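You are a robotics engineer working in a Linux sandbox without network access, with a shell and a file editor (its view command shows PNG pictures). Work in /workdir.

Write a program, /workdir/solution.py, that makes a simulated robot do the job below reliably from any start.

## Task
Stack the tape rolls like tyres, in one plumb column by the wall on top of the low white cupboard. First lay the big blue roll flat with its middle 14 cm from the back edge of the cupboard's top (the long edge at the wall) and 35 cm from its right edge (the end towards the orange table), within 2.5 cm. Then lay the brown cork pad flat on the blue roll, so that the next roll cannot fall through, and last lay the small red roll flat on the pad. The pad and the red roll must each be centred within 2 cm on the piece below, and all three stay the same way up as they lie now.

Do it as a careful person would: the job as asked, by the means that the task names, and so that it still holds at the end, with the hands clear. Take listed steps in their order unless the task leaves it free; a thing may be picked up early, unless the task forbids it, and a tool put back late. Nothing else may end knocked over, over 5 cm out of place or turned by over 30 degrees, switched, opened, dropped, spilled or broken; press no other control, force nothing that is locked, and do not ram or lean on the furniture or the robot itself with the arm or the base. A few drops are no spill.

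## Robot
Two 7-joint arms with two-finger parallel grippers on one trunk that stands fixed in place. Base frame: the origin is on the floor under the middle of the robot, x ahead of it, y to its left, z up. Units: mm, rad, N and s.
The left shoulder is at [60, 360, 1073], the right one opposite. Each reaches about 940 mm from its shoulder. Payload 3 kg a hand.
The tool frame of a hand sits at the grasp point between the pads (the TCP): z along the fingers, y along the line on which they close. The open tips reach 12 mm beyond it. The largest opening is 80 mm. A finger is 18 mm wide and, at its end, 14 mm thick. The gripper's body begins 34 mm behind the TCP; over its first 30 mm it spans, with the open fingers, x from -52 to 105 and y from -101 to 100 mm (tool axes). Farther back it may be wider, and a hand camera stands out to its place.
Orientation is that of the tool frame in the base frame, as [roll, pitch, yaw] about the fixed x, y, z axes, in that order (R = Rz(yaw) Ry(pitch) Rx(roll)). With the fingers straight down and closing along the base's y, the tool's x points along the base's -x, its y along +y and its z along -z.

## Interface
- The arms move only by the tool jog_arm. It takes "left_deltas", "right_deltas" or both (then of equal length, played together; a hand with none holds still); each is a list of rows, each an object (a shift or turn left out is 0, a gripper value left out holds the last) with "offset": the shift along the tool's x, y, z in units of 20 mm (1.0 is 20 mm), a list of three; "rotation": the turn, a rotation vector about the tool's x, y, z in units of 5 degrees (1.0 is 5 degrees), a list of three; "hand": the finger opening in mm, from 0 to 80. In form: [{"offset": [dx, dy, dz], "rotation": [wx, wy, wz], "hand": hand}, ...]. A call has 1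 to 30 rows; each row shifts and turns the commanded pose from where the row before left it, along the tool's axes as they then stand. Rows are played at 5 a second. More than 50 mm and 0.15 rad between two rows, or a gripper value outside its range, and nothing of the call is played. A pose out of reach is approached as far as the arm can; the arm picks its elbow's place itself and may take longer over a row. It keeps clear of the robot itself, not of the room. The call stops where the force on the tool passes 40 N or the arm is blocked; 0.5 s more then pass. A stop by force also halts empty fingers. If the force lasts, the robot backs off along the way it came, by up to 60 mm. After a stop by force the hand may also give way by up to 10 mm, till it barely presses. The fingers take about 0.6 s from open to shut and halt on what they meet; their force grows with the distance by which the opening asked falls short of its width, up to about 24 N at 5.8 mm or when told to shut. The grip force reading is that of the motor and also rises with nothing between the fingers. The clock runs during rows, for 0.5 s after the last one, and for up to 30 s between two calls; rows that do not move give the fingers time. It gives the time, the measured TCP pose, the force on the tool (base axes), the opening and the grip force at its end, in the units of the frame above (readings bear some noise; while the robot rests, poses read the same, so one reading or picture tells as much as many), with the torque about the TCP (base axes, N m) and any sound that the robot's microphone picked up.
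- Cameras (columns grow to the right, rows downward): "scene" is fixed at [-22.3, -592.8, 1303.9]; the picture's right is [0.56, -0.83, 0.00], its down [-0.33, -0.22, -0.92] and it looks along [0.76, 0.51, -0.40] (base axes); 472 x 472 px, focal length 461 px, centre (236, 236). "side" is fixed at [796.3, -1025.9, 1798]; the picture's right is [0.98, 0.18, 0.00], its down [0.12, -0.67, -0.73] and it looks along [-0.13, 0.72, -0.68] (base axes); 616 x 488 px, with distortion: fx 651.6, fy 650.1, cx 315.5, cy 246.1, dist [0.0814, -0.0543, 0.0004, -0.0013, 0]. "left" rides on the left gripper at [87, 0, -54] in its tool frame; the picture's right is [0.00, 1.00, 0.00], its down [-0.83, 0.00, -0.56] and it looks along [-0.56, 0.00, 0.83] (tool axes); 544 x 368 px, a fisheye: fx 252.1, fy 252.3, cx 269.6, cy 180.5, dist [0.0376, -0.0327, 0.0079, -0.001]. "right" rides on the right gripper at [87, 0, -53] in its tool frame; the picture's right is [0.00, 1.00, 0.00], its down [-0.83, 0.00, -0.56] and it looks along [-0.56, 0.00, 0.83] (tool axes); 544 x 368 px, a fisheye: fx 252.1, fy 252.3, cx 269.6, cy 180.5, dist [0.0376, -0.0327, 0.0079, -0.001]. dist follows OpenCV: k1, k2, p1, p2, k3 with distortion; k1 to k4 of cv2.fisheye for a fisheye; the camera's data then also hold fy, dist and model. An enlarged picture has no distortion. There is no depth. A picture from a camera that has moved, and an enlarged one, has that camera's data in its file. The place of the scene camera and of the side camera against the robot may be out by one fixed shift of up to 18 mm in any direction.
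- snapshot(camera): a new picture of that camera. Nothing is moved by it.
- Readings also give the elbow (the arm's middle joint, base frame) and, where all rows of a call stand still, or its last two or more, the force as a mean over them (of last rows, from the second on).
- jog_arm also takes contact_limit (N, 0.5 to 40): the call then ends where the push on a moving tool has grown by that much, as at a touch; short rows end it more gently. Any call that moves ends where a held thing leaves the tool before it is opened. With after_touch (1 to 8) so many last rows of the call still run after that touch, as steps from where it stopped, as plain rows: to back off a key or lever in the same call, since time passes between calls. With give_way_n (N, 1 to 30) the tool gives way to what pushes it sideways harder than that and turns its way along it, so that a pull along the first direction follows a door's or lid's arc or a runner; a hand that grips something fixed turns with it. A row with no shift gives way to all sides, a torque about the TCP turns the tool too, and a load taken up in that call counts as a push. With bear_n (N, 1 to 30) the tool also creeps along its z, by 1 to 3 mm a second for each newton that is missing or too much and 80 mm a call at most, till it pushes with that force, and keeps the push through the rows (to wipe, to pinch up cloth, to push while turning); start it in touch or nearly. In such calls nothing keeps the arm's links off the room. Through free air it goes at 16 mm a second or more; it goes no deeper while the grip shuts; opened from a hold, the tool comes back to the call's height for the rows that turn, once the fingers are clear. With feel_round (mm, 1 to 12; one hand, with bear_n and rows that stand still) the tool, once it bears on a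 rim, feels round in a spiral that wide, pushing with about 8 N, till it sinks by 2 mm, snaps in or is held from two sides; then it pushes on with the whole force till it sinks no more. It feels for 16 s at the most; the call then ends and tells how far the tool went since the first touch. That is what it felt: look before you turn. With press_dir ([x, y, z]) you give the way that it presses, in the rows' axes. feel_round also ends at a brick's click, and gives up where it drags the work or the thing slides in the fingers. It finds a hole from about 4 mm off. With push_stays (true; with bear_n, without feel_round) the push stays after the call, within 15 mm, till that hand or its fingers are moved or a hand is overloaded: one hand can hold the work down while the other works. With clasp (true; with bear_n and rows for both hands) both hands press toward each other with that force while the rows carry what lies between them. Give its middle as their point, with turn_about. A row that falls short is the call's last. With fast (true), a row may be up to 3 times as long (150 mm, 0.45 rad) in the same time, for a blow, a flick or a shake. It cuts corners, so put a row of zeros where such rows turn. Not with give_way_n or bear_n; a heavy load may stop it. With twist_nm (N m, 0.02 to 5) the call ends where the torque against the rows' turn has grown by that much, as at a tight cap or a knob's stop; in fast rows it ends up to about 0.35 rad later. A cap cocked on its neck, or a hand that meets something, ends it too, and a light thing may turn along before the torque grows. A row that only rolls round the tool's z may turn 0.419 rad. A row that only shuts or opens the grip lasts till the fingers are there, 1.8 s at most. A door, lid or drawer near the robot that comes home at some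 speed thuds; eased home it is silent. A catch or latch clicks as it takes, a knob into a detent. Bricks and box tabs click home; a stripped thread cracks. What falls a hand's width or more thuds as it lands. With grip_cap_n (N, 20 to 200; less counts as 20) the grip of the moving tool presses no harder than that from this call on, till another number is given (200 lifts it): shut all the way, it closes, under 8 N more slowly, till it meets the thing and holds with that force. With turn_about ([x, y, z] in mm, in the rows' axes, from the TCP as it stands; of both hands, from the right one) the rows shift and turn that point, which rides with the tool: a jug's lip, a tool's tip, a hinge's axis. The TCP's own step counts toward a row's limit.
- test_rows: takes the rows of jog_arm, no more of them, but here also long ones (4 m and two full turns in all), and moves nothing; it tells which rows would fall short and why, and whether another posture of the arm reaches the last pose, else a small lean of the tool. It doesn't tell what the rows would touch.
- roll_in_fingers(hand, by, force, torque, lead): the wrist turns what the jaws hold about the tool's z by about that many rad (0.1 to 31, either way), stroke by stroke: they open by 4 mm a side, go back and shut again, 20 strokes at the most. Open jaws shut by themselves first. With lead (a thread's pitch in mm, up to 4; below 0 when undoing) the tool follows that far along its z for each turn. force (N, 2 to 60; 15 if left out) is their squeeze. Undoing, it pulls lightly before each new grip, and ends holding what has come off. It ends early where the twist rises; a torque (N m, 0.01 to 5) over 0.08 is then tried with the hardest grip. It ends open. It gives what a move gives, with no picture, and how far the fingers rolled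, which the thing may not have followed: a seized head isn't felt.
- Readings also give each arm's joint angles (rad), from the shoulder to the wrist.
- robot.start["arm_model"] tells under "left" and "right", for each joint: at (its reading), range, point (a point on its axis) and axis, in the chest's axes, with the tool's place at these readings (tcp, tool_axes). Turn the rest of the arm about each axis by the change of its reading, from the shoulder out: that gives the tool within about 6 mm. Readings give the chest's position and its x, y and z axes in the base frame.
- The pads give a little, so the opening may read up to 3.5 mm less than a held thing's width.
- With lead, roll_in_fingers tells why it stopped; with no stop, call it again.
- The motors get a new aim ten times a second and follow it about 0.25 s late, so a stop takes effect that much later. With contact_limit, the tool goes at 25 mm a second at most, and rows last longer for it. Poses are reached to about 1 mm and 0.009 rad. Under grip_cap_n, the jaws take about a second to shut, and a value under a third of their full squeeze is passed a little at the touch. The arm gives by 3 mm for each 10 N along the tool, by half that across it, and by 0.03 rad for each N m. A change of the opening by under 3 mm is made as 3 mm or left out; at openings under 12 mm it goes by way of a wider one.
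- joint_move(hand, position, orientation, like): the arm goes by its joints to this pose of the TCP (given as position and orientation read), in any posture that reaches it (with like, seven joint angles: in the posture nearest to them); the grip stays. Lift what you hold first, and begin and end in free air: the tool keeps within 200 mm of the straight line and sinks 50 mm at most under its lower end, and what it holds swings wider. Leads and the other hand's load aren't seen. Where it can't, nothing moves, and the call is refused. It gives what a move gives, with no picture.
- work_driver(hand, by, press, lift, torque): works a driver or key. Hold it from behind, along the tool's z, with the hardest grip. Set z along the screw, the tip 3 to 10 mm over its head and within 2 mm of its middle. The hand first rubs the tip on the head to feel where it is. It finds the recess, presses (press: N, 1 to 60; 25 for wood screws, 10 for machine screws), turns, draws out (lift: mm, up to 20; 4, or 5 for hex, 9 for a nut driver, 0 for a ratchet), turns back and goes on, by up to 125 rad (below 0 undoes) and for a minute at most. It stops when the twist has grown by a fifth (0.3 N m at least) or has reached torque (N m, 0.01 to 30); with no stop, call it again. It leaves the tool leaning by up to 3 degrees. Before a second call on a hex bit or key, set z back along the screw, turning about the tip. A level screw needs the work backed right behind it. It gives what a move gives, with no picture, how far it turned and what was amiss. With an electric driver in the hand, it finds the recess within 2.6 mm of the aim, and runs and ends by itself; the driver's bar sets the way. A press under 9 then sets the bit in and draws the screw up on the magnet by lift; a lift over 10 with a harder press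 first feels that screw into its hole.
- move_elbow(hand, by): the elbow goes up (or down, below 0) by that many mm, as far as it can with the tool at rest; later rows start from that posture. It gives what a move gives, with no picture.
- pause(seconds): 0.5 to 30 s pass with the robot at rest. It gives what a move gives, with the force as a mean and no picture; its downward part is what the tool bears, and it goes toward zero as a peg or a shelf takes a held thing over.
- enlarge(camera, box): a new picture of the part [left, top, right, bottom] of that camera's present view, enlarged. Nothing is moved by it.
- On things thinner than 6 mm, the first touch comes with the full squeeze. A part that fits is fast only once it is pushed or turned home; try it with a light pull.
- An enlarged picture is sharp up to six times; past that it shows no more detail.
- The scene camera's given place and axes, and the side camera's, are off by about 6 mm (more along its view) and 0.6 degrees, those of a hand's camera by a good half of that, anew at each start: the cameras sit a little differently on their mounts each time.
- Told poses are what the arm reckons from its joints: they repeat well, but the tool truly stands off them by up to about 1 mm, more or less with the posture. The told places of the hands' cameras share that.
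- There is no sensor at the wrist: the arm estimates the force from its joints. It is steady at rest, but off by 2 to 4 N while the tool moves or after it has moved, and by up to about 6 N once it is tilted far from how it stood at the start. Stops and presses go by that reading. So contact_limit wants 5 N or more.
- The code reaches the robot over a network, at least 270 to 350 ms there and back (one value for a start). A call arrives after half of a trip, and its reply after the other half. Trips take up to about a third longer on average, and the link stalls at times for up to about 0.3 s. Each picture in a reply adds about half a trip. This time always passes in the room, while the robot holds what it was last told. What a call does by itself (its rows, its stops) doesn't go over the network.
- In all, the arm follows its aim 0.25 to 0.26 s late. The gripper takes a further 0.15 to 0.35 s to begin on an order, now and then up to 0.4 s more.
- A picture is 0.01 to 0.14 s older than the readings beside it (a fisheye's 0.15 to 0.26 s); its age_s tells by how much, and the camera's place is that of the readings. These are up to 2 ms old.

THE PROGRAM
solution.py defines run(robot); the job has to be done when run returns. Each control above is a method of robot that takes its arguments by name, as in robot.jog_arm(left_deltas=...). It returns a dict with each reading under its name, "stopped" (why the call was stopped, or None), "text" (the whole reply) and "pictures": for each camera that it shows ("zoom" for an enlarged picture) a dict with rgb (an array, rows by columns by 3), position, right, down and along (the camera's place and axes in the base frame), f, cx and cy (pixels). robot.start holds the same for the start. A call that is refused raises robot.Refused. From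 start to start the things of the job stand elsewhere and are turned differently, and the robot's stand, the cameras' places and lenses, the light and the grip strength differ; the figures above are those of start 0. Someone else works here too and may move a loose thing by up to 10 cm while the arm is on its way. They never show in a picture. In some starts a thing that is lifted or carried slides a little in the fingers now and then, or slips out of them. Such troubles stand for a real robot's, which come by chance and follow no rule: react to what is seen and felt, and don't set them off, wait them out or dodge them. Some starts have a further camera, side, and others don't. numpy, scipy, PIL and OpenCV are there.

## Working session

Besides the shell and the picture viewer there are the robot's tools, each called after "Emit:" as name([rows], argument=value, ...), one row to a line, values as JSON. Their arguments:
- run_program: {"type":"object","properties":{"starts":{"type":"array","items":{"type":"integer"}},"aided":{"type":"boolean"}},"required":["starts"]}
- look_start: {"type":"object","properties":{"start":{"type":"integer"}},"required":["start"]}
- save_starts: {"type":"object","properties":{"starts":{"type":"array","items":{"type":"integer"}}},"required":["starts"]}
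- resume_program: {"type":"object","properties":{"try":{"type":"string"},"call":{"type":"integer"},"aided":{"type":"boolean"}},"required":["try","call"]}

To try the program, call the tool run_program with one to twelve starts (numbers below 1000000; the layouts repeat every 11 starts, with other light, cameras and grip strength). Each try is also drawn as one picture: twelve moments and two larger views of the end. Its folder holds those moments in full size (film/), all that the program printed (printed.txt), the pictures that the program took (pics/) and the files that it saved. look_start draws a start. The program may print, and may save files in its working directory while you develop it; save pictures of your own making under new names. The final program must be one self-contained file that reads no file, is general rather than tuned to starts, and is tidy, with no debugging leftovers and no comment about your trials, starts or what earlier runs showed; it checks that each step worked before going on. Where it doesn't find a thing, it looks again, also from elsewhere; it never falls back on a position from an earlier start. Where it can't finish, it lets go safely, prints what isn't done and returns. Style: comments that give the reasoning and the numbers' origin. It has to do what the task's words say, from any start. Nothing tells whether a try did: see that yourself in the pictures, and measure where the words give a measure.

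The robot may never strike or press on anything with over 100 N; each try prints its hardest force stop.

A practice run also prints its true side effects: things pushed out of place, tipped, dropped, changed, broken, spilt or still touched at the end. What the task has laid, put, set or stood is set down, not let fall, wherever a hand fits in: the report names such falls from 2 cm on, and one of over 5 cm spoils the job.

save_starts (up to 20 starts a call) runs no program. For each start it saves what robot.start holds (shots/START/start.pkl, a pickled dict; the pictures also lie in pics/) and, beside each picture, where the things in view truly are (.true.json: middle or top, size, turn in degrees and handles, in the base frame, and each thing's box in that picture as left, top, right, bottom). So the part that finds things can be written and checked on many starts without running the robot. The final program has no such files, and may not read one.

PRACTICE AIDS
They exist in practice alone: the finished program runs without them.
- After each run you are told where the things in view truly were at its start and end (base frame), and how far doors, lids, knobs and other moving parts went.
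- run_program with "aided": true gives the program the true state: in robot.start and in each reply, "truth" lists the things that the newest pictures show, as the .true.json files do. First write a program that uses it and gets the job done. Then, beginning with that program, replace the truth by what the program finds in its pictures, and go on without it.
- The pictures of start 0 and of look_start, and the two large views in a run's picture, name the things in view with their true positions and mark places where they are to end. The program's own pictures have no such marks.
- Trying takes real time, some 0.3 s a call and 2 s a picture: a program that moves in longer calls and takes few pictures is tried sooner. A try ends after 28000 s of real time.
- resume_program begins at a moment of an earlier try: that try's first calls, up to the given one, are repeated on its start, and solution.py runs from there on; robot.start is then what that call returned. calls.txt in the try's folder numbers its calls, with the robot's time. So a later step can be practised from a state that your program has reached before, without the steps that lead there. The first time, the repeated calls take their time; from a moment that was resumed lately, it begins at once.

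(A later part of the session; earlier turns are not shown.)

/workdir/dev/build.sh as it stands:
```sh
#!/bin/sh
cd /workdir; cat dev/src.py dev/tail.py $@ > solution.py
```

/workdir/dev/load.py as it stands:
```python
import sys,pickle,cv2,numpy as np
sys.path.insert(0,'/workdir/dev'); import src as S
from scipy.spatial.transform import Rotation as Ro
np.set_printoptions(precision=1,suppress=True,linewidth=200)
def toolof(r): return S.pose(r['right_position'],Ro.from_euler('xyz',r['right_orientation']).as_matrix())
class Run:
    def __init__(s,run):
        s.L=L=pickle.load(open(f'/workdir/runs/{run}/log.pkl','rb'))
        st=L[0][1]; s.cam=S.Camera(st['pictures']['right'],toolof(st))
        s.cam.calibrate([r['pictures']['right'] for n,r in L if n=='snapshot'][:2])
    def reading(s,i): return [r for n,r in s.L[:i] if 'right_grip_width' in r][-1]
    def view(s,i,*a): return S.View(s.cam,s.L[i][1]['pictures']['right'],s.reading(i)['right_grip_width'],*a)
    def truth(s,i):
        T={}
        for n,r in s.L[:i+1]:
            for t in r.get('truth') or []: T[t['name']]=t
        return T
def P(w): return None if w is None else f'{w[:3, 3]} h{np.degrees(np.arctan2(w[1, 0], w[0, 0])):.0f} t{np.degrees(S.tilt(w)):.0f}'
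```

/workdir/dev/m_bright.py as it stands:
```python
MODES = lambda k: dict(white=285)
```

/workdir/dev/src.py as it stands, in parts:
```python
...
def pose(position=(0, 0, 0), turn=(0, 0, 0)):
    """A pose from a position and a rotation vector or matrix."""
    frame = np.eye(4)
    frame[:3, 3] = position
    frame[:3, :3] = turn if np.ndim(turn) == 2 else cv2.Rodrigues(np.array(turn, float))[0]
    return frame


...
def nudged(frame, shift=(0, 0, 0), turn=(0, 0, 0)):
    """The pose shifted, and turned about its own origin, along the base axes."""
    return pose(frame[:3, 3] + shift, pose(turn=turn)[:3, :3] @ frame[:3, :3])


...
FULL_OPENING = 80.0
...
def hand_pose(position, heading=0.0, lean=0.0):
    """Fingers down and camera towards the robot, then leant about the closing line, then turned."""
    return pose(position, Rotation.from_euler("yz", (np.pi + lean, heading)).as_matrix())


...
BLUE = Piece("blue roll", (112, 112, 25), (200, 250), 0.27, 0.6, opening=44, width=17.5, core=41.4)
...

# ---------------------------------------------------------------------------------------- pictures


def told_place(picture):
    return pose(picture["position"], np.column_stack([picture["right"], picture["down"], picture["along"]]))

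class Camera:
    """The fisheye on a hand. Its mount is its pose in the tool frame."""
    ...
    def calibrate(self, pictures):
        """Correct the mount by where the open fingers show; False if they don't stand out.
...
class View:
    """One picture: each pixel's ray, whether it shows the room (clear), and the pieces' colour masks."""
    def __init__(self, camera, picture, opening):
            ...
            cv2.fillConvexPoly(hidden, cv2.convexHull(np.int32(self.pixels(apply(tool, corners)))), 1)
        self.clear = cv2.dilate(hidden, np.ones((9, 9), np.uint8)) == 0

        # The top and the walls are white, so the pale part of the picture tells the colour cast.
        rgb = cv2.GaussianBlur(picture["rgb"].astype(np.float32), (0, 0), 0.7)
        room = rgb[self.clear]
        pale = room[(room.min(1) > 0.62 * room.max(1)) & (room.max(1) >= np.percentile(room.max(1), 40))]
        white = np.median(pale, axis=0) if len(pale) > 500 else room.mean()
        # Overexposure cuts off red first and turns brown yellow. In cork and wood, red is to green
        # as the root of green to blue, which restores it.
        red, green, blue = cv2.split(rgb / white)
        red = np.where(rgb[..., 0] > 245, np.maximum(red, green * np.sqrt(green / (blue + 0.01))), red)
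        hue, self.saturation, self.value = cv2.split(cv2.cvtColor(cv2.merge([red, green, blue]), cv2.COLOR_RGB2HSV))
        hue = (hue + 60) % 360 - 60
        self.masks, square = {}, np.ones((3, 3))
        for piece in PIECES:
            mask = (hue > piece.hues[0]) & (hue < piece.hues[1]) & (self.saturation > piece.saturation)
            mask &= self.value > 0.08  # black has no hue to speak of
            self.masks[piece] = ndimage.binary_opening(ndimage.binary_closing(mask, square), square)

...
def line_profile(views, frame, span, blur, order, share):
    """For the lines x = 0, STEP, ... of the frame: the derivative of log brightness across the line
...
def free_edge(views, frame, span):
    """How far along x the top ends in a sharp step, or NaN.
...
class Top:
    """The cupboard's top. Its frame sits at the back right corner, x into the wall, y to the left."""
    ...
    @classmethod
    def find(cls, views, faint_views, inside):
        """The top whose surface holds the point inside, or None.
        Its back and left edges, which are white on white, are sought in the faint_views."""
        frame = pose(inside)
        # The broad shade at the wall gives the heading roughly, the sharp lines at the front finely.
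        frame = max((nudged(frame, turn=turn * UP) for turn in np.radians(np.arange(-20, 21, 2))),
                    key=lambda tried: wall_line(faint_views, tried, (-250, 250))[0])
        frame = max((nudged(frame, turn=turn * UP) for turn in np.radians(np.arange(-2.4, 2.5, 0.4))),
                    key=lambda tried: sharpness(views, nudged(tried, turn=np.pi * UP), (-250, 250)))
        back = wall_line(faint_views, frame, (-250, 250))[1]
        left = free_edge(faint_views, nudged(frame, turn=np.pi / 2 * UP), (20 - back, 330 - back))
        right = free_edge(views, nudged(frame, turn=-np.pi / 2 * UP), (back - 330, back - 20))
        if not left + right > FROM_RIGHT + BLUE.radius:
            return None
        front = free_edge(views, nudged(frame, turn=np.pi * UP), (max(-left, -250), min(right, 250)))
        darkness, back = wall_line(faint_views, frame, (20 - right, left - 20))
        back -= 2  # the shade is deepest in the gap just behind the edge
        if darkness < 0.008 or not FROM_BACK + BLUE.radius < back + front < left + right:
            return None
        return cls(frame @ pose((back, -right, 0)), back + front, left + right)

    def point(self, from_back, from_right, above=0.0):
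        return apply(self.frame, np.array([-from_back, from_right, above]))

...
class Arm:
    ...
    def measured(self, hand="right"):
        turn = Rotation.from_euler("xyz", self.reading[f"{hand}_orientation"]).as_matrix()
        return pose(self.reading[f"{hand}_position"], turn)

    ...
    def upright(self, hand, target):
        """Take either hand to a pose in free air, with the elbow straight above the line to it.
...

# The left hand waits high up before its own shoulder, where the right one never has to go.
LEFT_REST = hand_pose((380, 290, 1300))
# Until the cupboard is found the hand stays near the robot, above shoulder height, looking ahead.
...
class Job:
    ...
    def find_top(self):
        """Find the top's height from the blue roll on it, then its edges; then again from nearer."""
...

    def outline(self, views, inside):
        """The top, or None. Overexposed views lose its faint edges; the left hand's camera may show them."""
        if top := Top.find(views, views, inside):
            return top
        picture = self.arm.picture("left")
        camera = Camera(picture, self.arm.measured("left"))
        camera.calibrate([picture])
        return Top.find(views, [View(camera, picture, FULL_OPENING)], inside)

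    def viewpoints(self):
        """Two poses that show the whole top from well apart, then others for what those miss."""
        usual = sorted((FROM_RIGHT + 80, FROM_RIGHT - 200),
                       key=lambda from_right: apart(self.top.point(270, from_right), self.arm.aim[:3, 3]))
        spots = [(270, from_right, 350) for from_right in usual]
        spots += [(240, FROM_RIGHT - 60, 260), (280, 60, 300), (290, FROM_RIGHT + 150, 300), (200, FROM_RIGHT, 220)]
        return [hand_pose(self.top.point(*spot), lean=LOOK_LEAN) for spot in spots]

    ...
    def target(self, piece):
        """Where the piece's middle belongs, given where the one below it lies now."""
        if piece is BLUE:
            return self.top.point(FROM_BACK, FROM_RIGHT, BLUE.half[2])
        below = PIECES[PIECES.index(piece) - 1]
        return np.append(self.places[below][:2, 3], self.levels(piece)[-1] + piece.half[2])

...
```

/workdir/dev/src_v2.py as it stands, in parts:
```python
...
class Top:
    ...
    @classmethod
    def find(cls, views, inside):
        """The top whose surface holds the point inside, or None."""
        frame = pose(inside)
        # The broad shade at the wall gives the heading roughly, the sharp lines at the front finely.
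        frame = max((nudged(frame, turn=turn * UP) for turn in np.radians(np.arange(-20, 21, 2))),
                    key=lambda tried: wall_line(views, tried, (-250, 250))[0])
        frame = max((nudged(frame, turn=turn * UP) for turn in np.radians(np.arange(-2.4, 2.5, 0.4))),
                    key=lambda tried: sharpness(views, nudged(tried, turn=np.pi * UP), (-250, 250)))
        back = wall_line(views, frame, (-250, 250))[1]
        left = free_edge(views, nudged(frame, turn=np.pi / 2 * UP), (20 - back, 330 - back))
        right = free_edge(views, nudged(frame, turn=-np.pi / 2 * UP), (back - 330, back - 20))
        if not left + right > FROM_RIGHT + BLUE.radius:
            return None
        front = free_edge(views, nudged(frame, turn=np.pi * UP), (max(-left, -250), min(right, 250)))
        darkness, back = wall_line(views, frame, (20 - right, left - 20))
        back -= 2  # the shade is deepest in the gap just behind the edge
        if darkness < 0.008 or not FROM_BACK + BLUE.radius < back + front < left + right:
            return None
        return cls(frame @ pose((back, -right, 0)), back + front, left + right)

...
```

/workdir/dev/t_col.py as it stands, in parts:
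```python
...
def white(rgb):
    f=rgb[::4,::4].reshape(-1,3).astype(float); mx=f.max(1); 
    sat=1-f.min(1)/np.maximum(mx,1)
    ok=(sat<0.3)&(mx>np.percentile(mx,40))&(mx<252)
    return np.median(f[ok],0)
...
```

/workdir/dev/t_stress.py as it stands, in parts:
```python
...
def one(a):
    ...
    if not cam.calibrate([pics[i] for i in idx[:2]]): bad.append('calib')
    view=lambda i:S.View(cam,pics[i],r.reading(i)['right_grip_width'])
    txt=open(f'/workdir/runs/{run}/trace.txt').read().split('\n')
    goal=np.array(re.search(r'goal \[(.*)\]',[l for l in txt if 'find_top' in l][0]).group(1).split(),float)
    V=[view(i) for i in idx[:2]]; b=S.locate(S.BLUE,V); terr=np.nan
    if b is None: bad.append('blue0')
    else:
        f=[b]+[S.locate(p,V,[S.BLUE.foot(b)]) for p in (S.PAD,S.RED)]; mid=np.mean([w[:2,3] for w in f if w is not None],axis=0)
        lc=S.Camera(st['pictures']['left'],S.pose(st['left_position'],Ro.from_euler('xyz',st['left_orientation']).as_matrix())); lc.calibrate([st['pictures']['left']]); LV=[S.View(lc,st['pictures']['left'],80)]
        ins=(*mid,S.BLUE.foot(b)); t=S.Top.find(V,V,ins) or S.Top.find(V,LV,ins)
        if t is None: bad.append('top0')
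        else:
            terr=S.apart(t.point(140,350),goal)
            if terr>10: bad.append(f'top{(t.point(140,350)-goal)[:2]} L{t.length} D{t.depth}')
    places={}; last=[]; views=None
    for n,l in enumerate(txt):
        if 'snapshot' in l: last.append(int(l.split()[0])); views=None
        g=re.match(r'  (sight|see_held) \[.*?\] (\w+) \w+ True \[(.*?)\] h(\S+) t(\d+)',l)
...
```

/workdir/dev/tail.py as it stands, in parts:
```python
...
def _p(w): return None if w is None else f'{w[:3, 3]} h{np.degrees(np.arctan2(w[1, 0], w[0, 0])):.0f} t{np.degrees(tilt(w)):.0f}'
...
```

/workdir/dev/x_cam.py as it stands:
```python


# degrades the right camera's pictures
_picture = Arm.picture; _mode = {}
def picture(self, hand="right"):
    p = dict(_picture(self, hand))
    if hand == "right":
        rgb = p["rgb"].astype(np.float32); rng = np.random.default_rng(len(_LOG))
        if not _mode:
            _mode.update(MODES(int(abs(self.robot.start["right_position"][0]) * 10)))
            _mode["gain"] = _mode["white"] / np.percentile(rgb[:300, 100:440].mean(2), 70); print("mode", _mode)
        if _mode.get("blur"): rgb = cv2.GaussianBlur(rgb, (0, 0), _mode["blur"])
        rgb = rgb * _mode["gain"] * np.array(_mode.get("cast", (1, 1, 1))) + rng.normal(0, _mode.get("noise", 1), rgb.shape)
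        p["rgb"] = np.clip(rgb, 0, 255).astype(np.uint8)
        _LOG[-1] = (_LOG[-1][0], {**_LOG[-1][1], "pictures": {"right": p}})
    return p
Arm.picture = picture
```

Emit:
run_program(starts=[55,57,58,64], aided=true)

```text
start 55: the program ran to its end; ended at 142 s after 82 calls; force stops 0; side effects: none; picture: runs/018_start55/film.png
truly, at the start (base frame, mm): masking tape middle [651.0, -256.0, 812.0], turned 92.0 degrees; cupboard top top [748.0, -60.0, 800.0], turned -90.0 degrees; cork pad middle [679.0, -129.0, 809.0], turned 161.0 degrees; insulating tape middle [634.0, 15.0, 809.0], turned -59.0 degrees; square plywood template middle [675.0, 164.0, 802.0], turned -97.0 degrees; rubber stamp middle [848.0, -380.0, 839.0], turned -90.0 degrees; top left parts cabinet drawer middle [851.0, -645.0, 1008.0], slid to 0.0 (shut 0.0, open 125.0); second left parts cabinet drawer middle [851.0, -645.0, 935.0], slid to 0.0 (shut 0.0, open 125.0)
truly, at the end (base frame, mm): masking tape middle [804.0, -122.0, 812.0], turned 92.0 degrees; cupboard top top [748.0, -60.0, 800.0], turned -90.0 degrees; cork pad middle [804.0, -122.0, 834.0], turned 161.0 degrees; insulating tape middle [805.0, -121.0, 852.0], turned -59.0 degrees; rubber stamp middle [848.0, -380.0, 839.0], turned -90.0 degrees; top left parts cabinet drawer middle [851.0, -645.0, 1008.0], slid to 0.0 (shut 0.0, open 125.0); second left parts cabinet drawer middle [851.0, -645.0, 935.0], slid to 0.0 (shut 0.0, open 125.0)
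truly, parts that move: top left parts cabinet drawer slides from 0 (shut) to 125 (open) mm: 0 at the start, 0 to 0 on the way, 0 at the end; second left parts cabinet drawer slides from 0 (shut) to 125 (open) mm: 0 at the start, 0 to 0 on the way, 0 at the end; third left parts cabinet drawer slides from 0 (shut) to 125 (open) mm: 0 at the start, 0 to 0 on the way, 0 at the end; bottom left parts cabinet drawer slides from 0 (shut) to 125 (open) mm: 0 at the start, 0 to 0 on the way, 0 at the end; right cupboard door turns from 0 (shut) to 108 (open) degrees: 0 at the start, 0 to 0 on the way, 0 at the end; left cupboard door turns from 0 (shut) to 108 (open) degrees: 0 at the start, 0 to 0 on the way, 0 at the end
mode {'white': 285, 'gain': np.float32(1.9213483)}
Done: the blue roll, the cork pad and the red roll stand in one column.
steps: ['blue', 'cork', 'red']

start 57: the program ran to its end; ended at 149 s after 81 calls; force stops 0; side effects: none; picture: runs/018_start57/film.png
truly, at the start (base frame, mm): masking tape middle [516.0, -364.0, 812.0], turned 176.0 degrees; cupboard top top [648.0, -60.0, 800.0], turned -90.0 degrees; cork pad middle [582.0, -68.0, 809.0], turned 178.0 degrees; insulating tape middle [664.0, -261.0, 809.0], turned -3.0 degrees; square plywood template middle [575.0, 96.0, 802.0], turned -97.0 degrees; rubber stamp middle [748.0, -380.0, 839.0], turned -90.0 degrees; chequered paper square middle [355.0, -695.0, 760.0], its own corners [[264.0, -616.0, 761.0], [276.0, -786.0, 760.0], [446.0, -774.0, 760.0], [434.0, -604.0, 760.0]], 100% lying open
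truly, at the end (base frame, mm): masking tape middle [710.0, -109.0, 812.0], turned 175.0 degrees; cupboard top top [648.0, -60.0, 800.0], turned -90.0 degrees; cork pad middle [710.0, -109.0, 834.0], turned 177.0 degrees; insulating tape middle [709.0, -109.0, 852.0], turned -3.0 degrees; rubber stamp middle [748.0, -380.0, 839.0], turned -90.0 degrees; top left parts cabinet drawer middle [751.0, -644.0, 1008.0], slid to 0.0 (shut 0.0, open 125.0); second left parts cabinet drawer middle [751.0, -644.0, 935.0], slid to 0.0 (shut 0.0, open 125.0)
truly, parts that move: top left parts cabinet drawer slides from 0 (shut) to 125 (open) mm: 0 at the start, 0 to 0 on the way, 0 at the end; second left parts cabinet drawer slides from 0 (shut) to 125 (open) mm: 0 at the start, 0 to 0 on the way, 0 at the end; third left parts cabinet drawer slides from 0 (shut) to 125 (open) mm: 0 at the start, 0 to 0 on the way, 0 at the end; bottom left parts cabinet drawer slides from 0 (shut) to 125 (open) mm: 0 at the start, 0 to 0 on the way, 0 at the end; third second parts cabinet drawer slides from 0 (shut) to 125 (open) mm: 0 at the start, 0 to 0 on the way, 0 at the end; bottom second parts cabinet drawer slides from 0 (shut) to 125 (open) mm: 0 at the start, 0 to 0 on the way, 0 at the end; second second parts cabinet drawer slides from 0 (shut) to 125 (open) mm: 0 at the start, 0 to 0 on the way, 0 at the end; top second parts cabinet drawer slides from 0 (shut) to 125 (open) mm: 0 at the start, 0 to 0 on the way, 0 at the end
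mode {'white': 285, 'gain': np.float32(2.2093024)}
Done: the blue roll, the cork pad and the red roll stand in one column.
steps: ['blue', 'cork', 'red']

start 58: the program ran to its end; ended at 146 s after 81 calls; force stops 0; side effects: none; picture: runs/018_start58/film.png
truly, at the start (base frame, mm): masking tape middle [368.0, -418.0, 812.0], turned -90.0 degrees; cupboard top top [448.0, -60.0, 800.0], turned -90.0 degrees; cork pad middle [415.0, -289.0, 809.0], turned 24.0 degrees; insulating tape middle [330.0, -171.0, 809.0], turned 127.0 degrees; top left parts cabinet drawer middle [551.0, -644.0, 1008.0], slid to 0.0 (shut 0.0, open 125.0); second left parts cabinet drawer middle [551.0, -644.0, 935.0], slid to 0.0 (shut 0.0, open 125.0); square plywood template middle [375.0, 57.0, 802.0], turned -97.0 degrees; top second parts cabinet drawer middle [551.0, -741.0, 1008.0], slid to 0.0 (shut 0.0, open 125.0); third left parts cabinet drawer middle [551.0, -644.0, 862.0], slid to 0.0 (shut 0.0, open 125.0); rubber stamp middle [548.0, -380.0, 839.0], turned -90.0 degrees; second second parts cabinet drawer middle [551.0, -741.0, 935.0], slid to 0.0 (shut 0.0, open 125.0); third second parts cabinet drawer middle [551.0, -741.0, 862.0], slid to 0.0 (shut 0.0, open 125.0); bottom left parts cabinet drawer middle [551.0, -644.0, 789.0], slid to 0.0 (shut 0.0, open 125.0); blue paper square middle [360.0, -690.0, 760.0], its own corners [[283.0, -598.0, 760.0], [268.0, -767.0, 761.0], [437.0, -782.0, 761.0], [452.0, -613.0, 760.0]], 100% lying open; top third parts cabinet drawer middle [551.0, -838.0, 1008.0], slid to 0.0 (shut 0.0, open 125.0); second third parts cabinet drawer middle [551.0, -838.0, 935.0], slid to 0.0 (shut 0.0, open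 125.0)
truly, at the end (base frame, mm): masking tape middle [507.0, -114.0, 812.0], turned -113.0 degrees; cupboard top top [448.0, -60.0, 800.0], turned -90.0 degrees; cork pad middle [507.0, -114.0, 834.0], turned 24.0 degrees; insulating tape middle [508.0, -113.0, 852.0], turned 127.0 degrees; rubber stamp middle [548.0, -380.0, 839.0], turned -90.0 degrees; top left parts cabinet drawer middle [551.0, -644.0, 1008.0], slid to 0.0 (shut 0.0, open 125.0); second left parts cabinet drawer middle [551.0, -644.0, 935.0], slid to 0.0 (shut 0.0, open 125.0)
truly, parts that move: top left parts cabinet drawer slides from 0 (shut) to 125 (open) mm: 0 at the start, 0 to 0 on the way, 0 at the end; second left parts cabinet drawer slides from 0 (shut) to 125 (open) mm: 0 at the start, 0 to 0 on the way, 0 at the end; top second parts cabinet drawer slides from 0 (shut) to 125 (open) mm: 0 at the start, 0 to 0 on the way, 0 at the end; third left parts cabinet drawer slides from 0 (shut) to 125 (open) mm: 0 at the start, 0 to 0 on the way, 0 at the end; second second parts cabinet drawer slides from 0 (shut) to 125 (open) mm: 0 at the start, 0 to 0 on the way, 0 at the end; third second parts cabinet drawer slides from 0 (shut) to 125 (open) mm: 0 at the start, 0 to 0 on the way, 0 at the end; bottom left parts cabinet drawer slides from 0 (shut) to 125 (open) mm: 0 at the start, 0 to 0 on the way, 0 at the end; top third parts cabinet drawer slides from 0 (shut) to 125 (open) mm: 0 at the start, 0 to 0 on the way, 0 at the end
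mode {'white': 285, 'gain': np.float32(1.5517241)}
Done: the blue roll, the cork pad and the red roll stand in one column.
steps: ['blue', 'cork', 'red']

start 64: the program ran to its end; ended at 167 s after 88 calls; force stops 0; side effects: none; picture: runs/018_start64/film.png
truly, at the start (base frame, mm): masking tape middle [483.0, -464.0, 812.0], turned 89.0 degrees; cupboard top top [498.0, -110.0, 800.0], turned -90.0 degrees; cork pad middle [422.0, -317.0, 809.0], turned -108.0 degrees; insulating tape middle [408.0, -114.0, 809.0], turned -170.0 degrees; rubber stamp middle [598.0, -430.0, 839.0], turned -90.0 degrees; square plywood template middle [425.0, 23.0, 802.0], turned -97.0 degrees; top left parts cabinet drawer middle [601.0, -694.0, 1008.0], slid to 0.0 (shut 0.0, open 125.0); second left parts cabinet drawer middle [601.0, -694.0, 935.0], slid to 0.0 (shut 0.0, open 125.0); third left parts cabinet drawer middle [601.0, -694.0, 862.0], slid to 0.0 (shut 0.0, open 125.0); blue paper square middle [410.0, -740.0, 760.0], its own corners [[333.0, -648.0, 760.0], [318.0, -817.0, 761.0], [487.0, -832.0, 761.0], [502.0, -663.0, 760.0]], 100% lying open; bottom left parts cabinet drawer middle [601.0, -694.0, 789.0], slid to 0.0 (shut 0.0, open 125.0); top second parts cabinet drawer middle [601.0, -792.0, 1008.0], slid to 0.0 (shut 0.0, open 125.0); second second parts cabinet drawer middle [601.0, -792.0, 935.0], slid to 0.0 (shut 0.0, open 125.0); third second parts cabinet drawer middle [601.0, -792.0, 862.0], slid to 0.0 (shut 0.0, open 125.0); chequered paper square middle [205.0, -745.0, 760.0], its own corners [[114.0, -666.0, 761.0], [126.0, -836.0, 760.0], [296.0, -824.0, 760.0], [284.0, -654.0, 760.0]], 100% lying open
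truly, at the end (base frame, mm): masking tape middle [553.0, -164.0, 812.0], turned 89.0 degrees; cupboard top top [498.0, -110.0, 800.0], turned -90.0 degrees; cork pad middle [553.0, -164.0, 834.0], turned -108.0 degrees; insulating tape middle [554.0, -164.0, 852.0], turned 168.0 degrees; rubber stamp middle [598.0, -430.0, 839.0], turned -90.0 degrees; top left parts cabinet drawer middle [601.0, -694.0, 1008.0], slid to 0.0 (shut 0.0, open 125.0); second left parts cabinet drawer middle [601.0, -694.0, 935.0], slid to 0.0 (shut 0.0, open 125.0)
truly, parts that move: top left parts cabinet drawer slides from 0 (shut) to 125 (open) mm: 0 at the start, 0 to 0 on the way, 0 at the end; second left parts cabinet drawer slides from 0 (shut) to 125 (open) mm: 0 at the start, 0 to 0 on the way, 0 at the end; third left parts cabinet drawer slides from 0 (shut) to 125 (open) mm: 0 at the start, 0 to 0 on the way, 0 at the end; bottom left parts cabinet drawer slides from 0 (shut) to 125 (open) mm: 0 at the start, 0 to 0 on the way, 0 at the end; top second parts cabinet drawer slides from 0 (shut) to 125 (open) mm: 0 at the start, 0 to 0 on the way, 0 at the end; second second parts cabinet drawer slides from 0 (shut) to 125 (open) mm: 0 at the start, 0 to 0 on the way, 0 at the end; third second parts cabinet drawer slides from 0 (shut) to 125 (open) mm: 0 at the start, 0 to 0 on the way, 0 at the end; bottom second parts cabinet drawer slides from 0 (shut) to 125 (open) mm: 0 at the start, 0 to 0 on the way, 0 at the end
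mode {'white': 285, 'gain': np.float32(1.7307692)}
Done: the blue roll, the cork pad and the red roll stand in one column.
steps: ['blue', 'cork', 'red']
```

```bash
cd /workdir; for d in runs/018_start* runs/017_start74; do echo $d; grep -h "find_top\|bystanders\|locate" $d/trace.txt | cut -c1-130 | awk '!/bystanders/ || (n++<2)'; done; python3 - <<'E'
import sys,glob; sys.path.insert(0,'dev')
from load import *
r=Run('018_start55'); idx=[i for i,(n,x) in enumerate(r.L) if n=='snapshot' and 'right' in x['pictures']][:4]
V=[r.view(i) for i in idx]; fr=S.nudged(S.pose((650,-120,800)),turn=-np.pi/2*S.UP)
np.set_printoptions(precision=0)
for v in V+[V]:
    p=S.line_profile(v if isinstance(v,list) else [v],fr,(-35,275),2.5,1,.72); print((p[160:200]*100))
cv2.imwrite('/tmp/a.png',cv2.cvtColor(np.hstack([r.L[i][1]['pictures']['right']['rgb'][:,:340] for i in idx]),cv2.COLOR_RGB2BGR))
E
```

```text
runs/018_start55
  bystanders [0.1s] 621 pts; tall [ 834.5 -424.   812.1] [ 882.5 -352.   896.1]
  find_top [5.9s] [ 944.5 -472.   796.1] h0 t0 758.0 812.0 goal [ 804.5 -122.   808.6]
  bystanders [0.1s] 635 pts; tall [ 834.5 -424.   812.1] [ 882.5 -352.   896.1]
runs/018_start57
  bystanders [0.1s] 914 pts; tall [ 731.3 -428.4  811.6] [ 787.9 -340.2  895.6]
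  find_top [5.2s] [ 852.1 -457.6  798.8] h0 t0 664.0 796.0 goal [ 709.7 -108.6  811.3]
  bystanders [0.1s] 952 pts; tall [ 401.1 -418.4  812.8] [787.8 -20.5 898.8]
runs/018_start58
  bystanders [0.0s] 669 pts; tall [ 530.6 -425.   817. ] [ 579.  -344.7  901. ]
  find_top [5.0s] [ 644.3 -465.5  800.7] h-0 t0 418.0 798.0 goal [ 506.7 -114.5  813.2]
  bystanders [0.1s] 666 pts; tall [ 530.6 -425.   816.7] [ 579.  -344.7  900.7]
runs/018_start64
  bystanders [0.0s] 1198 pts; tall [ 575.7 -478.8  814. ] [ 632.2 -398.4  898. ]
  find_top [5.9s] [ 691.4 -515.2  800.6] h-0 t0 402.0 798.0 goal [ 553.9 -164.2  813.1]
  bystanders [0.0s] 992 pts; tall [ 577.7 -474.7  816.6] [ 626.2 -394.4  900.6]
runs/017_start74
  bystanders [0.0s] 1100 pts; tall [ 190.4 -422.7  808.6] [577.4 229.1 898.6]
  find_top [4.4s] [ 659.7 -458.2  798. ] h2 t0 470.0 806.0 goal [ 509.9 -112.2  810.5]
  bystanders [0.0s] 832 pts; tall [ 192.9 -429.5  810. ] [ 580.6 -294.   898. ]Traceback (most recent call last):
  File "<stdin>", line 3, in <module>
  File "/workdir/dev/load.py", line 10, in __init__
    s.cam.calibrate([r['pictures']['right'] for n,r in L if n=='snapshot'][:2])
                     ~~~~~~~~~~~~~^^^^^^^^^
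KeyError: 'right'
```

View /tmp/a.png

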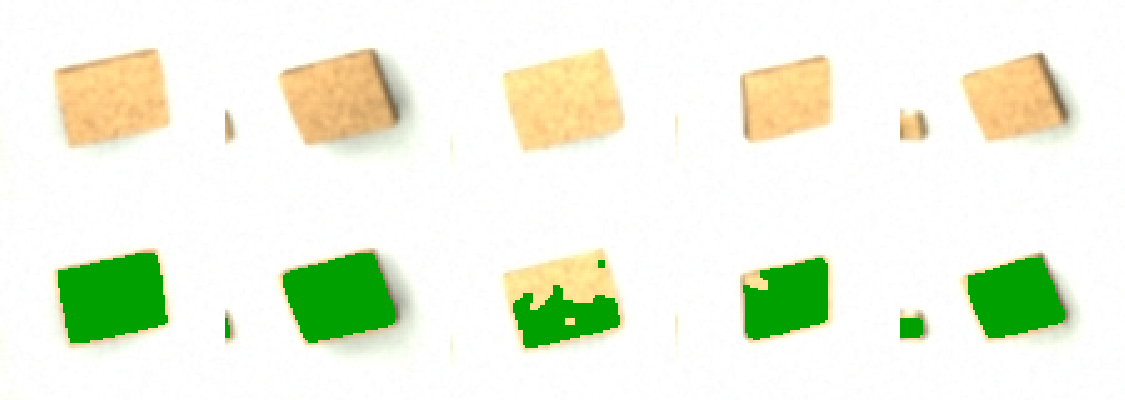

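```bash
cd /workdir; python3 - <<'E'
s=open('dev/src.py').read()
def rep(a,b,n=1):
    global s
    assert s.count(a)==n,(a,s.count(a)); s=s.replace(a,b)
rep('''    def find(cls, views, faint_views, inside):
        """The top whose surface holds the point inside, or None.
        Its back and left edges, which are white on white, are sought in the faint_views."""
''','''    def find(cls, views, right_views, inside):
        """The top whose surface holds the point inside, or None. Its right edge is sought in right_views."""
''')
s=s.replace("faint_views","views")
rep("right = free_edge(views,","right = free_edge(right_views,")
old=s[s.index("    def outline(self, views, inside):"):s.index("    def viewpoints(self):")]
new='''    def outline(self, views, inside):
        """The top, or None. In overexposed views only its right edge, against the orange table, can be
        trusted; the others are then taken from the left hand's camera, which looks down on them."""
        if any(view.overexposed for view in views):
            picture = self.arm.picture("left")
            camera = Camera(picture, self.arm.measured("left"))
            camera.calibrate([picture])
            if top := Top.find([View(camera, picture, FULL_OPENING)], views, inside):
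                return top
        return Top.find(views, views, inside)

'''
rep(old,new)
rep('''        # Overexposure cuts off red first and turns brown yellow. In cork and wood, red is to green
        # as the root of green to blue, which restores it.
        red, green, blue = cv2.split(rgb / white)
        red = np.where(rgb[..., 0] > 245,''','''        # Overexposure cuts off red first and turns brown yellow. In cork and wood, red is to green
        # as the root of green to blue, which restores it.
        self.overexposed = white.max() > CUT_OFF
        red, green, blue = cv2.split(rgb / white)
        red = np.where(rgb[..., 0] > CUT_OFF,''')
rep('''# ---------------------------------------------------------------------------------------- pictures

''','''# ---------------------------------------------------------------------------------------- pictures

CUT_OFF = 245  # of 255: from here on, grain and blur hide that a colour channel is full

''')
open('dev/src.py','w').write(s)
E
awk 'length>120' dev/src.py
sed -i "s/for n,r in L if n=='snapshot'\]/for n,r in L if n=='snapshot' and 'right' in r['pictures']]/" dev/load.py
python3 - <<'E'
import sys,glob; sys.path.insert(0,'dev')
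from load import *
ims=[]
for run in ('018_start55','018_start57','018_start58','018_start64','017_start74'):
    r=Run(run); idx=[i for i,(n,x) in enumerate(r.L) if n=='snapshot' and 'right' in x['pictures']][:4]
    li=[i for i,(n,x) in enumerate(r.L) if n=='snapshot' and 'left' in x['pictures']]
    V=[r.view(i) for i in idx]; T=r.truth(idx[-1]); c=np.array(T['cupboard top']['top']); mid=np.mean([T[n]['centre'][:2] for n in ('masking tape','cork pad','insulating tape')],axis=0)
    out=[[v.overexposed*1 for v in V]]
    for i,VV in zip(li,(V[:2],V)):
        p=r.L[i][1]['pictures']['left']; rd=r.reading(i); lc=S.Camera(p,S.pose(rd['left_position'],Ro.from_euler('xyz',rd['left_orientation']).as_matrix())); ok=lc.calibrate([p]); LV=[S.View(lc,p,80)]
        for rv in (VV,LV):
            t=S.Top.find(LV,rv,(*mid,799)); out.append(t and f"{(t.point(140,350)-c-(58,-50,0))[:2]} h{np.degrees(np.arctan2(t.frame[1,0],t.frame[0,0])):.1f} {t.depth:.0f}x{t.length:.0f}")
    print(run,ok,*out)
    if run[-2:] in ('55','74'): ims+=[p['rgb'],r.L[idx[3]][1]['pictures']['right']['rgb']]
cv2.imwrite('/tmp/a.png',cv2.cvtColor(np.vstack([np.hstack(ims[:2]),np.hstack(ims[2:])]),cv2.COLOR_RGB2BGR))
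E
```

```text
018_start55 True [np.int64(1), np.int64(1), np.int64(1), np.int64(1)] [ -3.3 -11.3] h0.0 394x812 [-5.3  4.7] h0.0 392x796 None [-3.3  4.7] h0.0 394x796
018_start57 True [np.int64(1), np.int64(1), np.int64(1), np.int64(1)] [5.3 1. ] h0.0 402x796 [ 5.3 -7. ] h0.0 402x804 [2.2 0.2] h-0.4 398x798 [ 2.1 -5.8] h-0.4 398x804
018_start58 True [np.int64(1), np.int64(1), np.int64(1), np.int64(1)] None [5.  1.3] h0.0 400x798
018_start64 True [np.int64(1), np.int64(1), np.int64(1), np.int64(1)]
017_start74 True [np.int64(1), np.int64(1), np.int64(1), np.int64(1)] [ 1.8 -4.4] h0.8 396x806 [1.7 3.6] h0.8 396x798 [ 0.7 -3.2] h0.4 394x804 [0.7 0.8] h0.4 394x800
```

View /tmp/a.png

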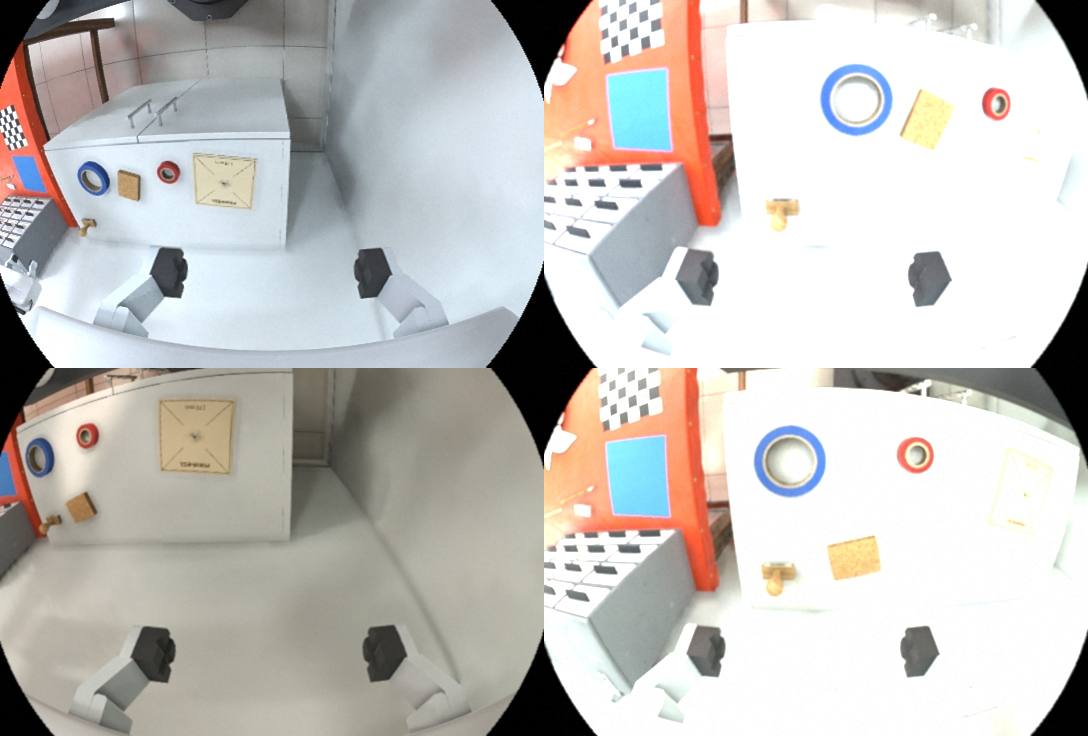

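```bash
cd /workdir; python3 - <<'E'
s=open('dev/src.py').read()
def rep(a,b,n=1):
    global s
    assert s.count(a)==n,(a,s.count(a)); s=s.replace(a,b)
rep('''    def find(cls, views, right_views, inside):
        """The top whose surface holds the point inside, or None. Its right edge is sought in right_views."""
''','''    def find(cls, views, inside):
        """The top whose surface holds the point inside, or None."""
''')
rep("right = free_edge(right_views,","right = free_edge(views,")
old=s[s.index("    def outline(self, views, inside):"):s.index("    def viewpoints(self):")]
new='''    def outline(self, views, inside):
        """The top, or None. Overexposed views lose its white edges, so the left hand's camera stands in."""
        if any(view.overexposed for view in views):
            picture = self.arm.picture("left")
            camera = Camera(picture, self.arm.measured("left"))
            camera.calibrate([picture])
            if top := Top.find([View(camera, picture, FULL_OPENING)], inside):
                return top
        return Top.find(views, inside)

'''
rep(old,new)
rep('''# The left hand waits high up before its own shoulder, where the right one never has to go.
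LEFT_REST = hand_pose((380, 290, 1300))''','''# The left hand waits high up before its own shoulder, where the right one never has to go, and
# is turned so that its camera takes in the whole top.
LEFT_REST = hand_pose((380, 290, 1300), heading=-0.7)''')
open('dev/src.py','w').write(s)
E
awk 'length>120' dev/src.py; sed -i 's/S.Top.find(V,V,ins) or S.Top.find(V,LV,ins)/S.Top.find(V,ins) or S.Top.find(LV,ins)/' dev/t_stress.py
cat > dev/x_toponly.py <<'E'


def do(self):
    self.arm.upright("left", LEFT_REST)
    self.find_top()
    T = {t['name']: t for n, r in _LOG for t in r.get('truth') or []}
    c = np.array(T['cupboard top']['top'])
    print('ERR', (self.target(BLUE) - c - (58, -50, 12.5)), _p(self.top.frame), self.top.depth, self.top.length, [n for n, r in _LOG if n == 'snapshot' and 'left' in r['pictures']])
Job.do = do
E
sh dev/build.sh dev/m_bright.py dev/x_cam.py dev/x_toponly.py
```

```text
(no output)
```

Emit:
run_program(starts=[55,57,59,64,74], aided=true)

```text
start 55: the program ran to its end; ended at 22 s after 14 calls; force stops 0; side effects: none; picture: runs/019_start55/film.png
truly, at the start (base frame, mm): masking tape middle [651.0, -256.0, 812.0], turned 92.0 degrees; cupboard top top [748.0, -60.0, 800.0], turned -90.0 degrees; cork pad middle [679.0, -129.0, 809.0], turned 161.0 degrees; insulating tape middle [634.0, 15.0, 809.0], turned -59.0 degrees; square plywood template middle [675.0, 164.0, 802.0], turned -97.0 degrees; rubber stamp middle [848.0, -380.0, 839.0], turned -90.0 degrees; top left parts cabinet drawer middle [851.0, -645.0, 1008.0], slid to 0.0 (shut 0.0, open 125.0); second left parts cabinet drawer middle [851.0, -645.0, 935.0], slid to 0.0 (shut 0.0, open 125.0)
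truly, at the end (base frame, mm): masking tape middle [651.0, -256.0, 812.0], turned 92.0 degrees; cupboard top top [748.0, -60.0, 800.0], turned -90.0 degrees; cork pad middle [679.0, -129.0, 809.0], turned 161.0 degrees; insulating tape middle [634.0, 15.0, 809.0], turned -59.0 degrees; rubber stamp middle [848.0, -380.0, 839.0], turned -90.0 degrees; top left parts cabinet drawer middle [851.0, -645.0, 1008.0], slid to 0.0 (shut 0.0, open 125.0); second left parts cabinet drawer middle [851.0, -645.0, 935.0], slid to 0.0 (shut 0.0, open 125.0)
truly, parts that move: top left parts cabinet drawer slides from 0 (shut) to 125 (open) mm: 0 at the start, 0 to 0 on the way, 0 at the end; second left parts cabinet drawer slides from 0 (shut) to 125 (open) mm: 0 at the start, 0 to 0 on the way, 0 at the end
mode {'white': 285, 'gain': np.float32(1.9213483)}
ERR [-2.1  8.4 -1.7] [ 943.9 -451.6  798.3] h0 t0 394.0 792.0 ['snapshot', 'snapshot']
Done: the blue roll, the cork pad and the red roll stand in one column.
steps: []

start 57: the program ran to its end; ended at 35 s after 17 calls; force stops 0; side effects: none; picture: runs/019_start57/film.png
truly, at the start (base frame, mm): masking tape middle [516.0, -364.0, 812.0], turned 176.0 degrees; cupboard top top [648.0, -60.0, 800.0], turned -90.0 degrees; cork pad middle [582.0, -68.0, 809.0], turned 178.0 degrees; insulating tape middle [664.0, -261.0, 809.0], turned -3.0 degrees; square plywood template middle [575.0, 96.0, 802.0], turned -97.0 degrees; rubber stamp middle [748.0, -380.0, 839.0], turned -90.0 degrees; chequered paper square middle [355.0, -695.0, 760.0], its own corners [[264.0, -616.0, 761.0], [276.0, -786.0, 760.0], [446.0, -774.0, 760.0], [434.0, -604.0, 760.0]], 100% lying open
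truly, at the end (base frame, mm): masking tape middle [516.0, -364.0, 812.0], turned 176.0 degrees; cupboard top top [648.0, -60.0, 800.0], turned -90.0 degrees; cork pad middle [582.0, -68.0, 809.0], turned 178.0 degrees; insulating tape middle [664.0, -261.0, 809.0], turned -3.0 degrees
mode {'white': 285, 'gain': np.float32(2.2093024)}
Stopped: the blue roll or the edges of the cupboard's top are not to be seen. Not in place: blue roll, cork pad, red roll.
steps: []

start 59: the program ran to its end; ended at 25 s after 14 calls; force stops 0; side effects: none; picture: runs/019_start59/film.png
truly, at the start (base frame, mm): masking tape middle [375.0, -392.0, 812.0], turned -4.0 degrees; cupboard top top [448.0, -110.0, 800.0], turned -90.0 degrees; cork pad middle [389.0, -257.0, 809.0], turned -76.0 degrees; insulating tape middle [362.0, -94.0, 809.0], turned -54.0 degrees; top left parts cabinet drawer middle [551.0, -694.0, 1008.0], slid to 0.0 (shut 0.0, open 125.0); second left parts cabinet drawer middle [551.0, -694.0, 935.0], slid to 0.0 (shut 0.0, open 125.0); top second parts cabinet drawer middle [551.0, -792.0, 1008.0], slid to 0.0 (shut 0.0, open 125.0); third left parts cabinet drawer middle [551.0, -694.0, 862.0], slid to 0.0 (shut 0.0, open 125.0); second second parts cabinet drawer middle [551.0, -792.0, 935.0], slid to 0.0 (shut 0.0, open 125.0); square plywood template middle [375.0, 72.0, 802.0], turned -97.0 degrees; rubber stamp middle [548.0, -430.0, 839.0], turned -90.0 degrees; top third parts cabinet drawer middle [551.0, -889.0, 1008.0], slid to 0.0 (shut 0.0, open 125.0); third second parts cabinet drawer middle [551.0, -792.0, 862.0], slid to 0.0 (shut 0.0, open 125.0); bottom left parts cabinet drawer middle [551.0, -694.0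, 789.0], slid to 0.0 (shut 0.0, open 125.0); blue paper square middle [360.0, -740.0, 760.0], its own corners [[283.0, -648.0, 760.0], [268.0, -817.0, 761.0], [437.0, -832.0, 761.0], [452.0, -663.0, 760.0]], 100% lying open; second third parts cabinet drawer middle [551.0, -889.0, 935.0], slid to 0.0 (shut 0.0, open 125.0)
truly, at the end (base frame, mm): masking tape middle [375.0, -392.0, 812.0], turned -4.0 degrees; cupboard top top [448.0, -110.0, 800.0], turned -90.0 degrees; cork pad middle [389.0, -257.0, 809.0], turned -76.0 degrees; insulating tape middle [362.0, -94.0, 809.0], turned -54.0 degrees; rubber stamp middle [548.0, -430.0, 839.0], turned -90.0 degrees; top left parts cabinet drawer middle [551.0, -694.0, 1008.0], slid to 0.0 (shut 0.0, open 125.0); second left parts cabinet drawer middle [551.0, -694.0, 935.0], slid to 0.0 (shut 0.0, open 125.0)
truly, parts that move: top left parts cabinet drawer slides from 0 (shut) to 125 (open) mm: 0 at the start, 0 to 0 on the way, 0 at the end; second left parts cabinet drawer slides from 0 (shut) to 125 (open) mm: 0 at the start, 0 to 0 on the way, 0 at the end; top second parts cabinet drawer slides from 0 (shut) to 125 (open) mm: 0 at the start, 0 to 0 on the way, 0 at the end; third left parts cabinet drawer slides from 0 (shut) to 125 (open) mm: 0 at the start, 0 to 0 on the way, 0 at the end; second second parts cabinet drawer slides from 0 (shut) to 125 (open) mm: 0 at the start, 0 to 0 on the way, 0 at the end; top third parts cabinet drawer slides from 0 (shut) to 125 (open) mm: 0 at the start, 0 to 0 on the way, 0 at the end; third second parts cabinet drawer slides from 0 (shut) to 125 (open) mm: 0 at the start, 0 to 0 on the way, 0 at the end; bottom left parts cabinet drawer slides from 0 (shut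) to 125 (open) mm: 0 at the start, 0 to 0 on the way, 0 at the end
mode {'white': 285, 'gain': np.float32(1.3214837)}
ERR [-1.5 61.7 -0.9] [ 639.6 -450.2  799.1] h-1 t0 414.0 738.0 ['snapshot', 'snapshot']
Done: the blue roll, the cork pad and the red roll stand in one column.
steps: []

start 64: the program ran to its end; ended at 24 s after 14 calls; force stops 0; side effects: none; picture: runs/019_start64/film.png
truly, at the start (base frame, mm): masking tape middle [483.0, -464.0, 812.0], turned 89.0 degrees; cupboard top top [498.0, -110.0, 800.0], turned -90.0 degrees; cork pad middle [422.0, -317.0, 809.0], turned -108.0 degrees; insulating tape middle [408.0, -114.0, 809.0], turned -170.0 degrees; rubber stamp middle [598.0, -430.0, 839.0], turned -90.0 degrees; square plywood template middle [425.0, 23.0, 802.0], turned -97.0 degrees; top left parts cabinet drawer middle [601.0, -694.0, 1008.0], slid to 0.0 (shut 0.0, open 125.0); second left parts cabinet drawer middle [601.0, -694.0, 935.0], slid to 0.0 (shut 0.0, open 125.0); third left parts cabinet drawer middle [601.0, -694.0, 862.0], slid to 0.0 (shut 0.0, open 125.0); blue paper square middle [410.0, -740.0, 760.0], its own corners [[333.0, -648.0, 760.0], [318.0, -817.0, 761.0], [487.0, -832.0, 761.0], [502.0, -663.0, 760.0]], 100% lying open; bottom left parts cabinet drawer middle [601.0, -694.0, 789.0], slid to 0.0 (shut 0.0, open 125.0); top second parts cabinet drawer middle [601.0, -792.0, 1008.0], slid to 0.0 (shut 0.0, open 125.0); second second parts cabinet drawer middle [601.0, -792.0, 935.0], slid to 0.0 (shut 0.0, open 125.0); third second parts cabinet drawer middle [601.0, -792.0, 862.0], slid to 0.0 (shut 0.0, open 125.0); chequered paper square middle [205.0, -745.0, 760.0],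 its own corners [[114.0, -666.0, 761.0], [126.0, -836.0, 760.0], [296.0, -824.0, 760.0], [284.0, -654.0, 760.0]], 100% lying open
truly, at the end (base frame, mm): masking tape middle [483.0, -464.0, 812.0], turned 89.0 degrees; cupboard top top [498.0, -110.0, 800.0], turned -90.0 degrees; cork pad middle [422.0, -317.0, 809.0], turned -108.0 degrees; insulating tape middle [408.0, -114.0, 809.0], turned -170.0 degrees; rubber stamp middle [598.0, -430.0, 839.0], turned -90.0 degrees; top left parts cabinet drawer middle [601.0, -694.0, 1008.0], slid to 0.0 (shut 0.0, open 125.0); second left parts cabinet drawer middle [601.0, -694.0, 935.0], slid to 0.0 (shut 0.0, open 125.0)
truly, parts that move: top left parts cabinet drawer slides from 0 (shut) to 125 (open) mm: 0 at the start, 0 to 0 on the way, 0 at the end; second left parts cabinet drawer slides from 0 (shut) to 125 (open) mm: 0 at the start, 0 to 0 on the way, 0 at the end; third left parts cabinet drawer slides from 0 (shut) to 125 (open) mm: 0 at the start, 0 to 0 on the way, 0 at the end; bottom left parts cabinet drawer slides from 0 (shut) to 125 (open) mm: 0 at the start, 0 to 0 on the way, 0 at the end; top second parts cabinet drawer slides from 0 (shut) to 125 (open) mm: 0 at the start, 0 to 0 on the way, 0 at the end; second second parts cabinet drawer slides from 0 (shut) to 125 (open) mm: 0 at the start, 0 to 0 on the way, 0 at the end; third second parts cabinet drawer slides from 0 (shut) to 125 (open) mm: 0 at the start, 0 to 0 on the way, 0 at the end
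mode {'white': 285, 'gain': np.float32(1.7272727)}
ERR [-4.4 -5.  -0.1] [ 679.3 -519.7  799.9] h-2 t0 416.0 800.0 ['snapshot', 'snapshot']
Done: the blue roll, the cork pad and the red roll stand in one column.
steps: []

start 74: the program ran to its end; ended at 24 s after 14 calls; force stops 0; side effects: none; picture: runs/019_start74/film.png
truly, at the start (base frame, mm): masking tape middle [346.0, -351.0, 812.0], turned -88.0 degrees; cupboard top top [448.0, -60.0, 800.0], turned -90.0 degrees; cork pad middle [519.0, -239.0, 809.0], turned -76.0 degrees; insulating tape middle [328.0, -148.0, 809.0], turned -131.0 degrees; square plywood template middle [375.0, 130.0, 802.0], turned -97.0 degrees; top left parts cabinet drawer middle [551.0, -644.0, 1008.0], slid to 0.0 (shut 0.0, open 125.0); rubber stamp middle [548.0, -380.0, 839.0], turned -90.0 degrees; second left parts cabinet drawer middle [551.0, -644.0, 935.0], slid to 0.0 (shut 0.0, open 125.0); third left parts cabinet drawer middle [551.0, -644.0, 862.0], slid to 0.0 (shut 0.0, open 125.0); top second parts cabinet drawer middle [551.0, -741.0, 1008.0], slid to 0.0 (shut 0.0, open 125.0); second second parts cabinet drawer middle [551.0, -741.0, 935.0], slid to 0.0 (shut 0.0, open 125.0); blue paper square middle [360.0, -690.0, 760.0], its own corners [[283.0, -598.0, 760.0], [268.0, -767.0, 761.0], [437.0, -782.0, 761.0], [452.0, -613.0, 760.0]], 100% lying open; bottom left parts cabinet drawer middle [551.0, -644.0, 789.0], slid to 0.0 (shut 0.0, open 125.0)
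truly, at the end (base frame, mm): masking tape middle [346.0, -351.0, 812.0], turned -88.0 degrees; cupboard top top [448.0, -60.0, 800.0], turned -90.0 degrees; cork pad middle [519.0, -239.0, 809.0], turned -76.0 degrees; insulating tape middle [328.0, -148.0, 809.0], turned -131.0 degrees; rubber stamp middle [548.0, -380.0, 839.0], turned -90.0 degrees; top left parts cabinet drawer middle [551.0, -644.0, 1008.0], slid to 0.0 (shut 0.0, open 125.0); second left parts cabinet drawer middle [551.0, -644.0, 935.0], slid to 0.0 (shut 0.0, open 125.0)
truly, parts that move: top left parts cabinet drawer slides from 0 (shut) to 125 (open) mm: 0 at the start, 0 to 0 on the way, 0 at the end; second left parts cabinet drawer slides from 0 (shut) to 125 (open) mm: 0 at the start, 0 to 0 on the way, 0 at the end; third left parts cabinet drawer slides from 0 (shut) to 125 (open) mm: 0 at the start, 0 to 0 on the way, 0 at the end; top second parts cabinet drawer slides from 0 (shut) to 125 (open) mm: 0 at the start, 0 to 0 on the way, 0 at the end; second second parts cabinet drawer slides from 0 (shut) to 125 (open) mm: 0 at the start, 0 to 0 on the way, 0 at the end; bottom left parts cabinet drawer slides from 0 (shut) to 125 (open) mm: 0 at the start, 0 to 0 on the way, 0 at the end
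mode {'white': 285, 'gain': np.float32(1.1191099)}
ERR [ 3.4 -8.5 -3.5] [ 647.  -469.5  796.5] h-0 t0 420.0 810.0 ['snapshot', 'snapshot']
Done: the blue roll, the cork pad and the red roll stand in one column.
steps: []
```

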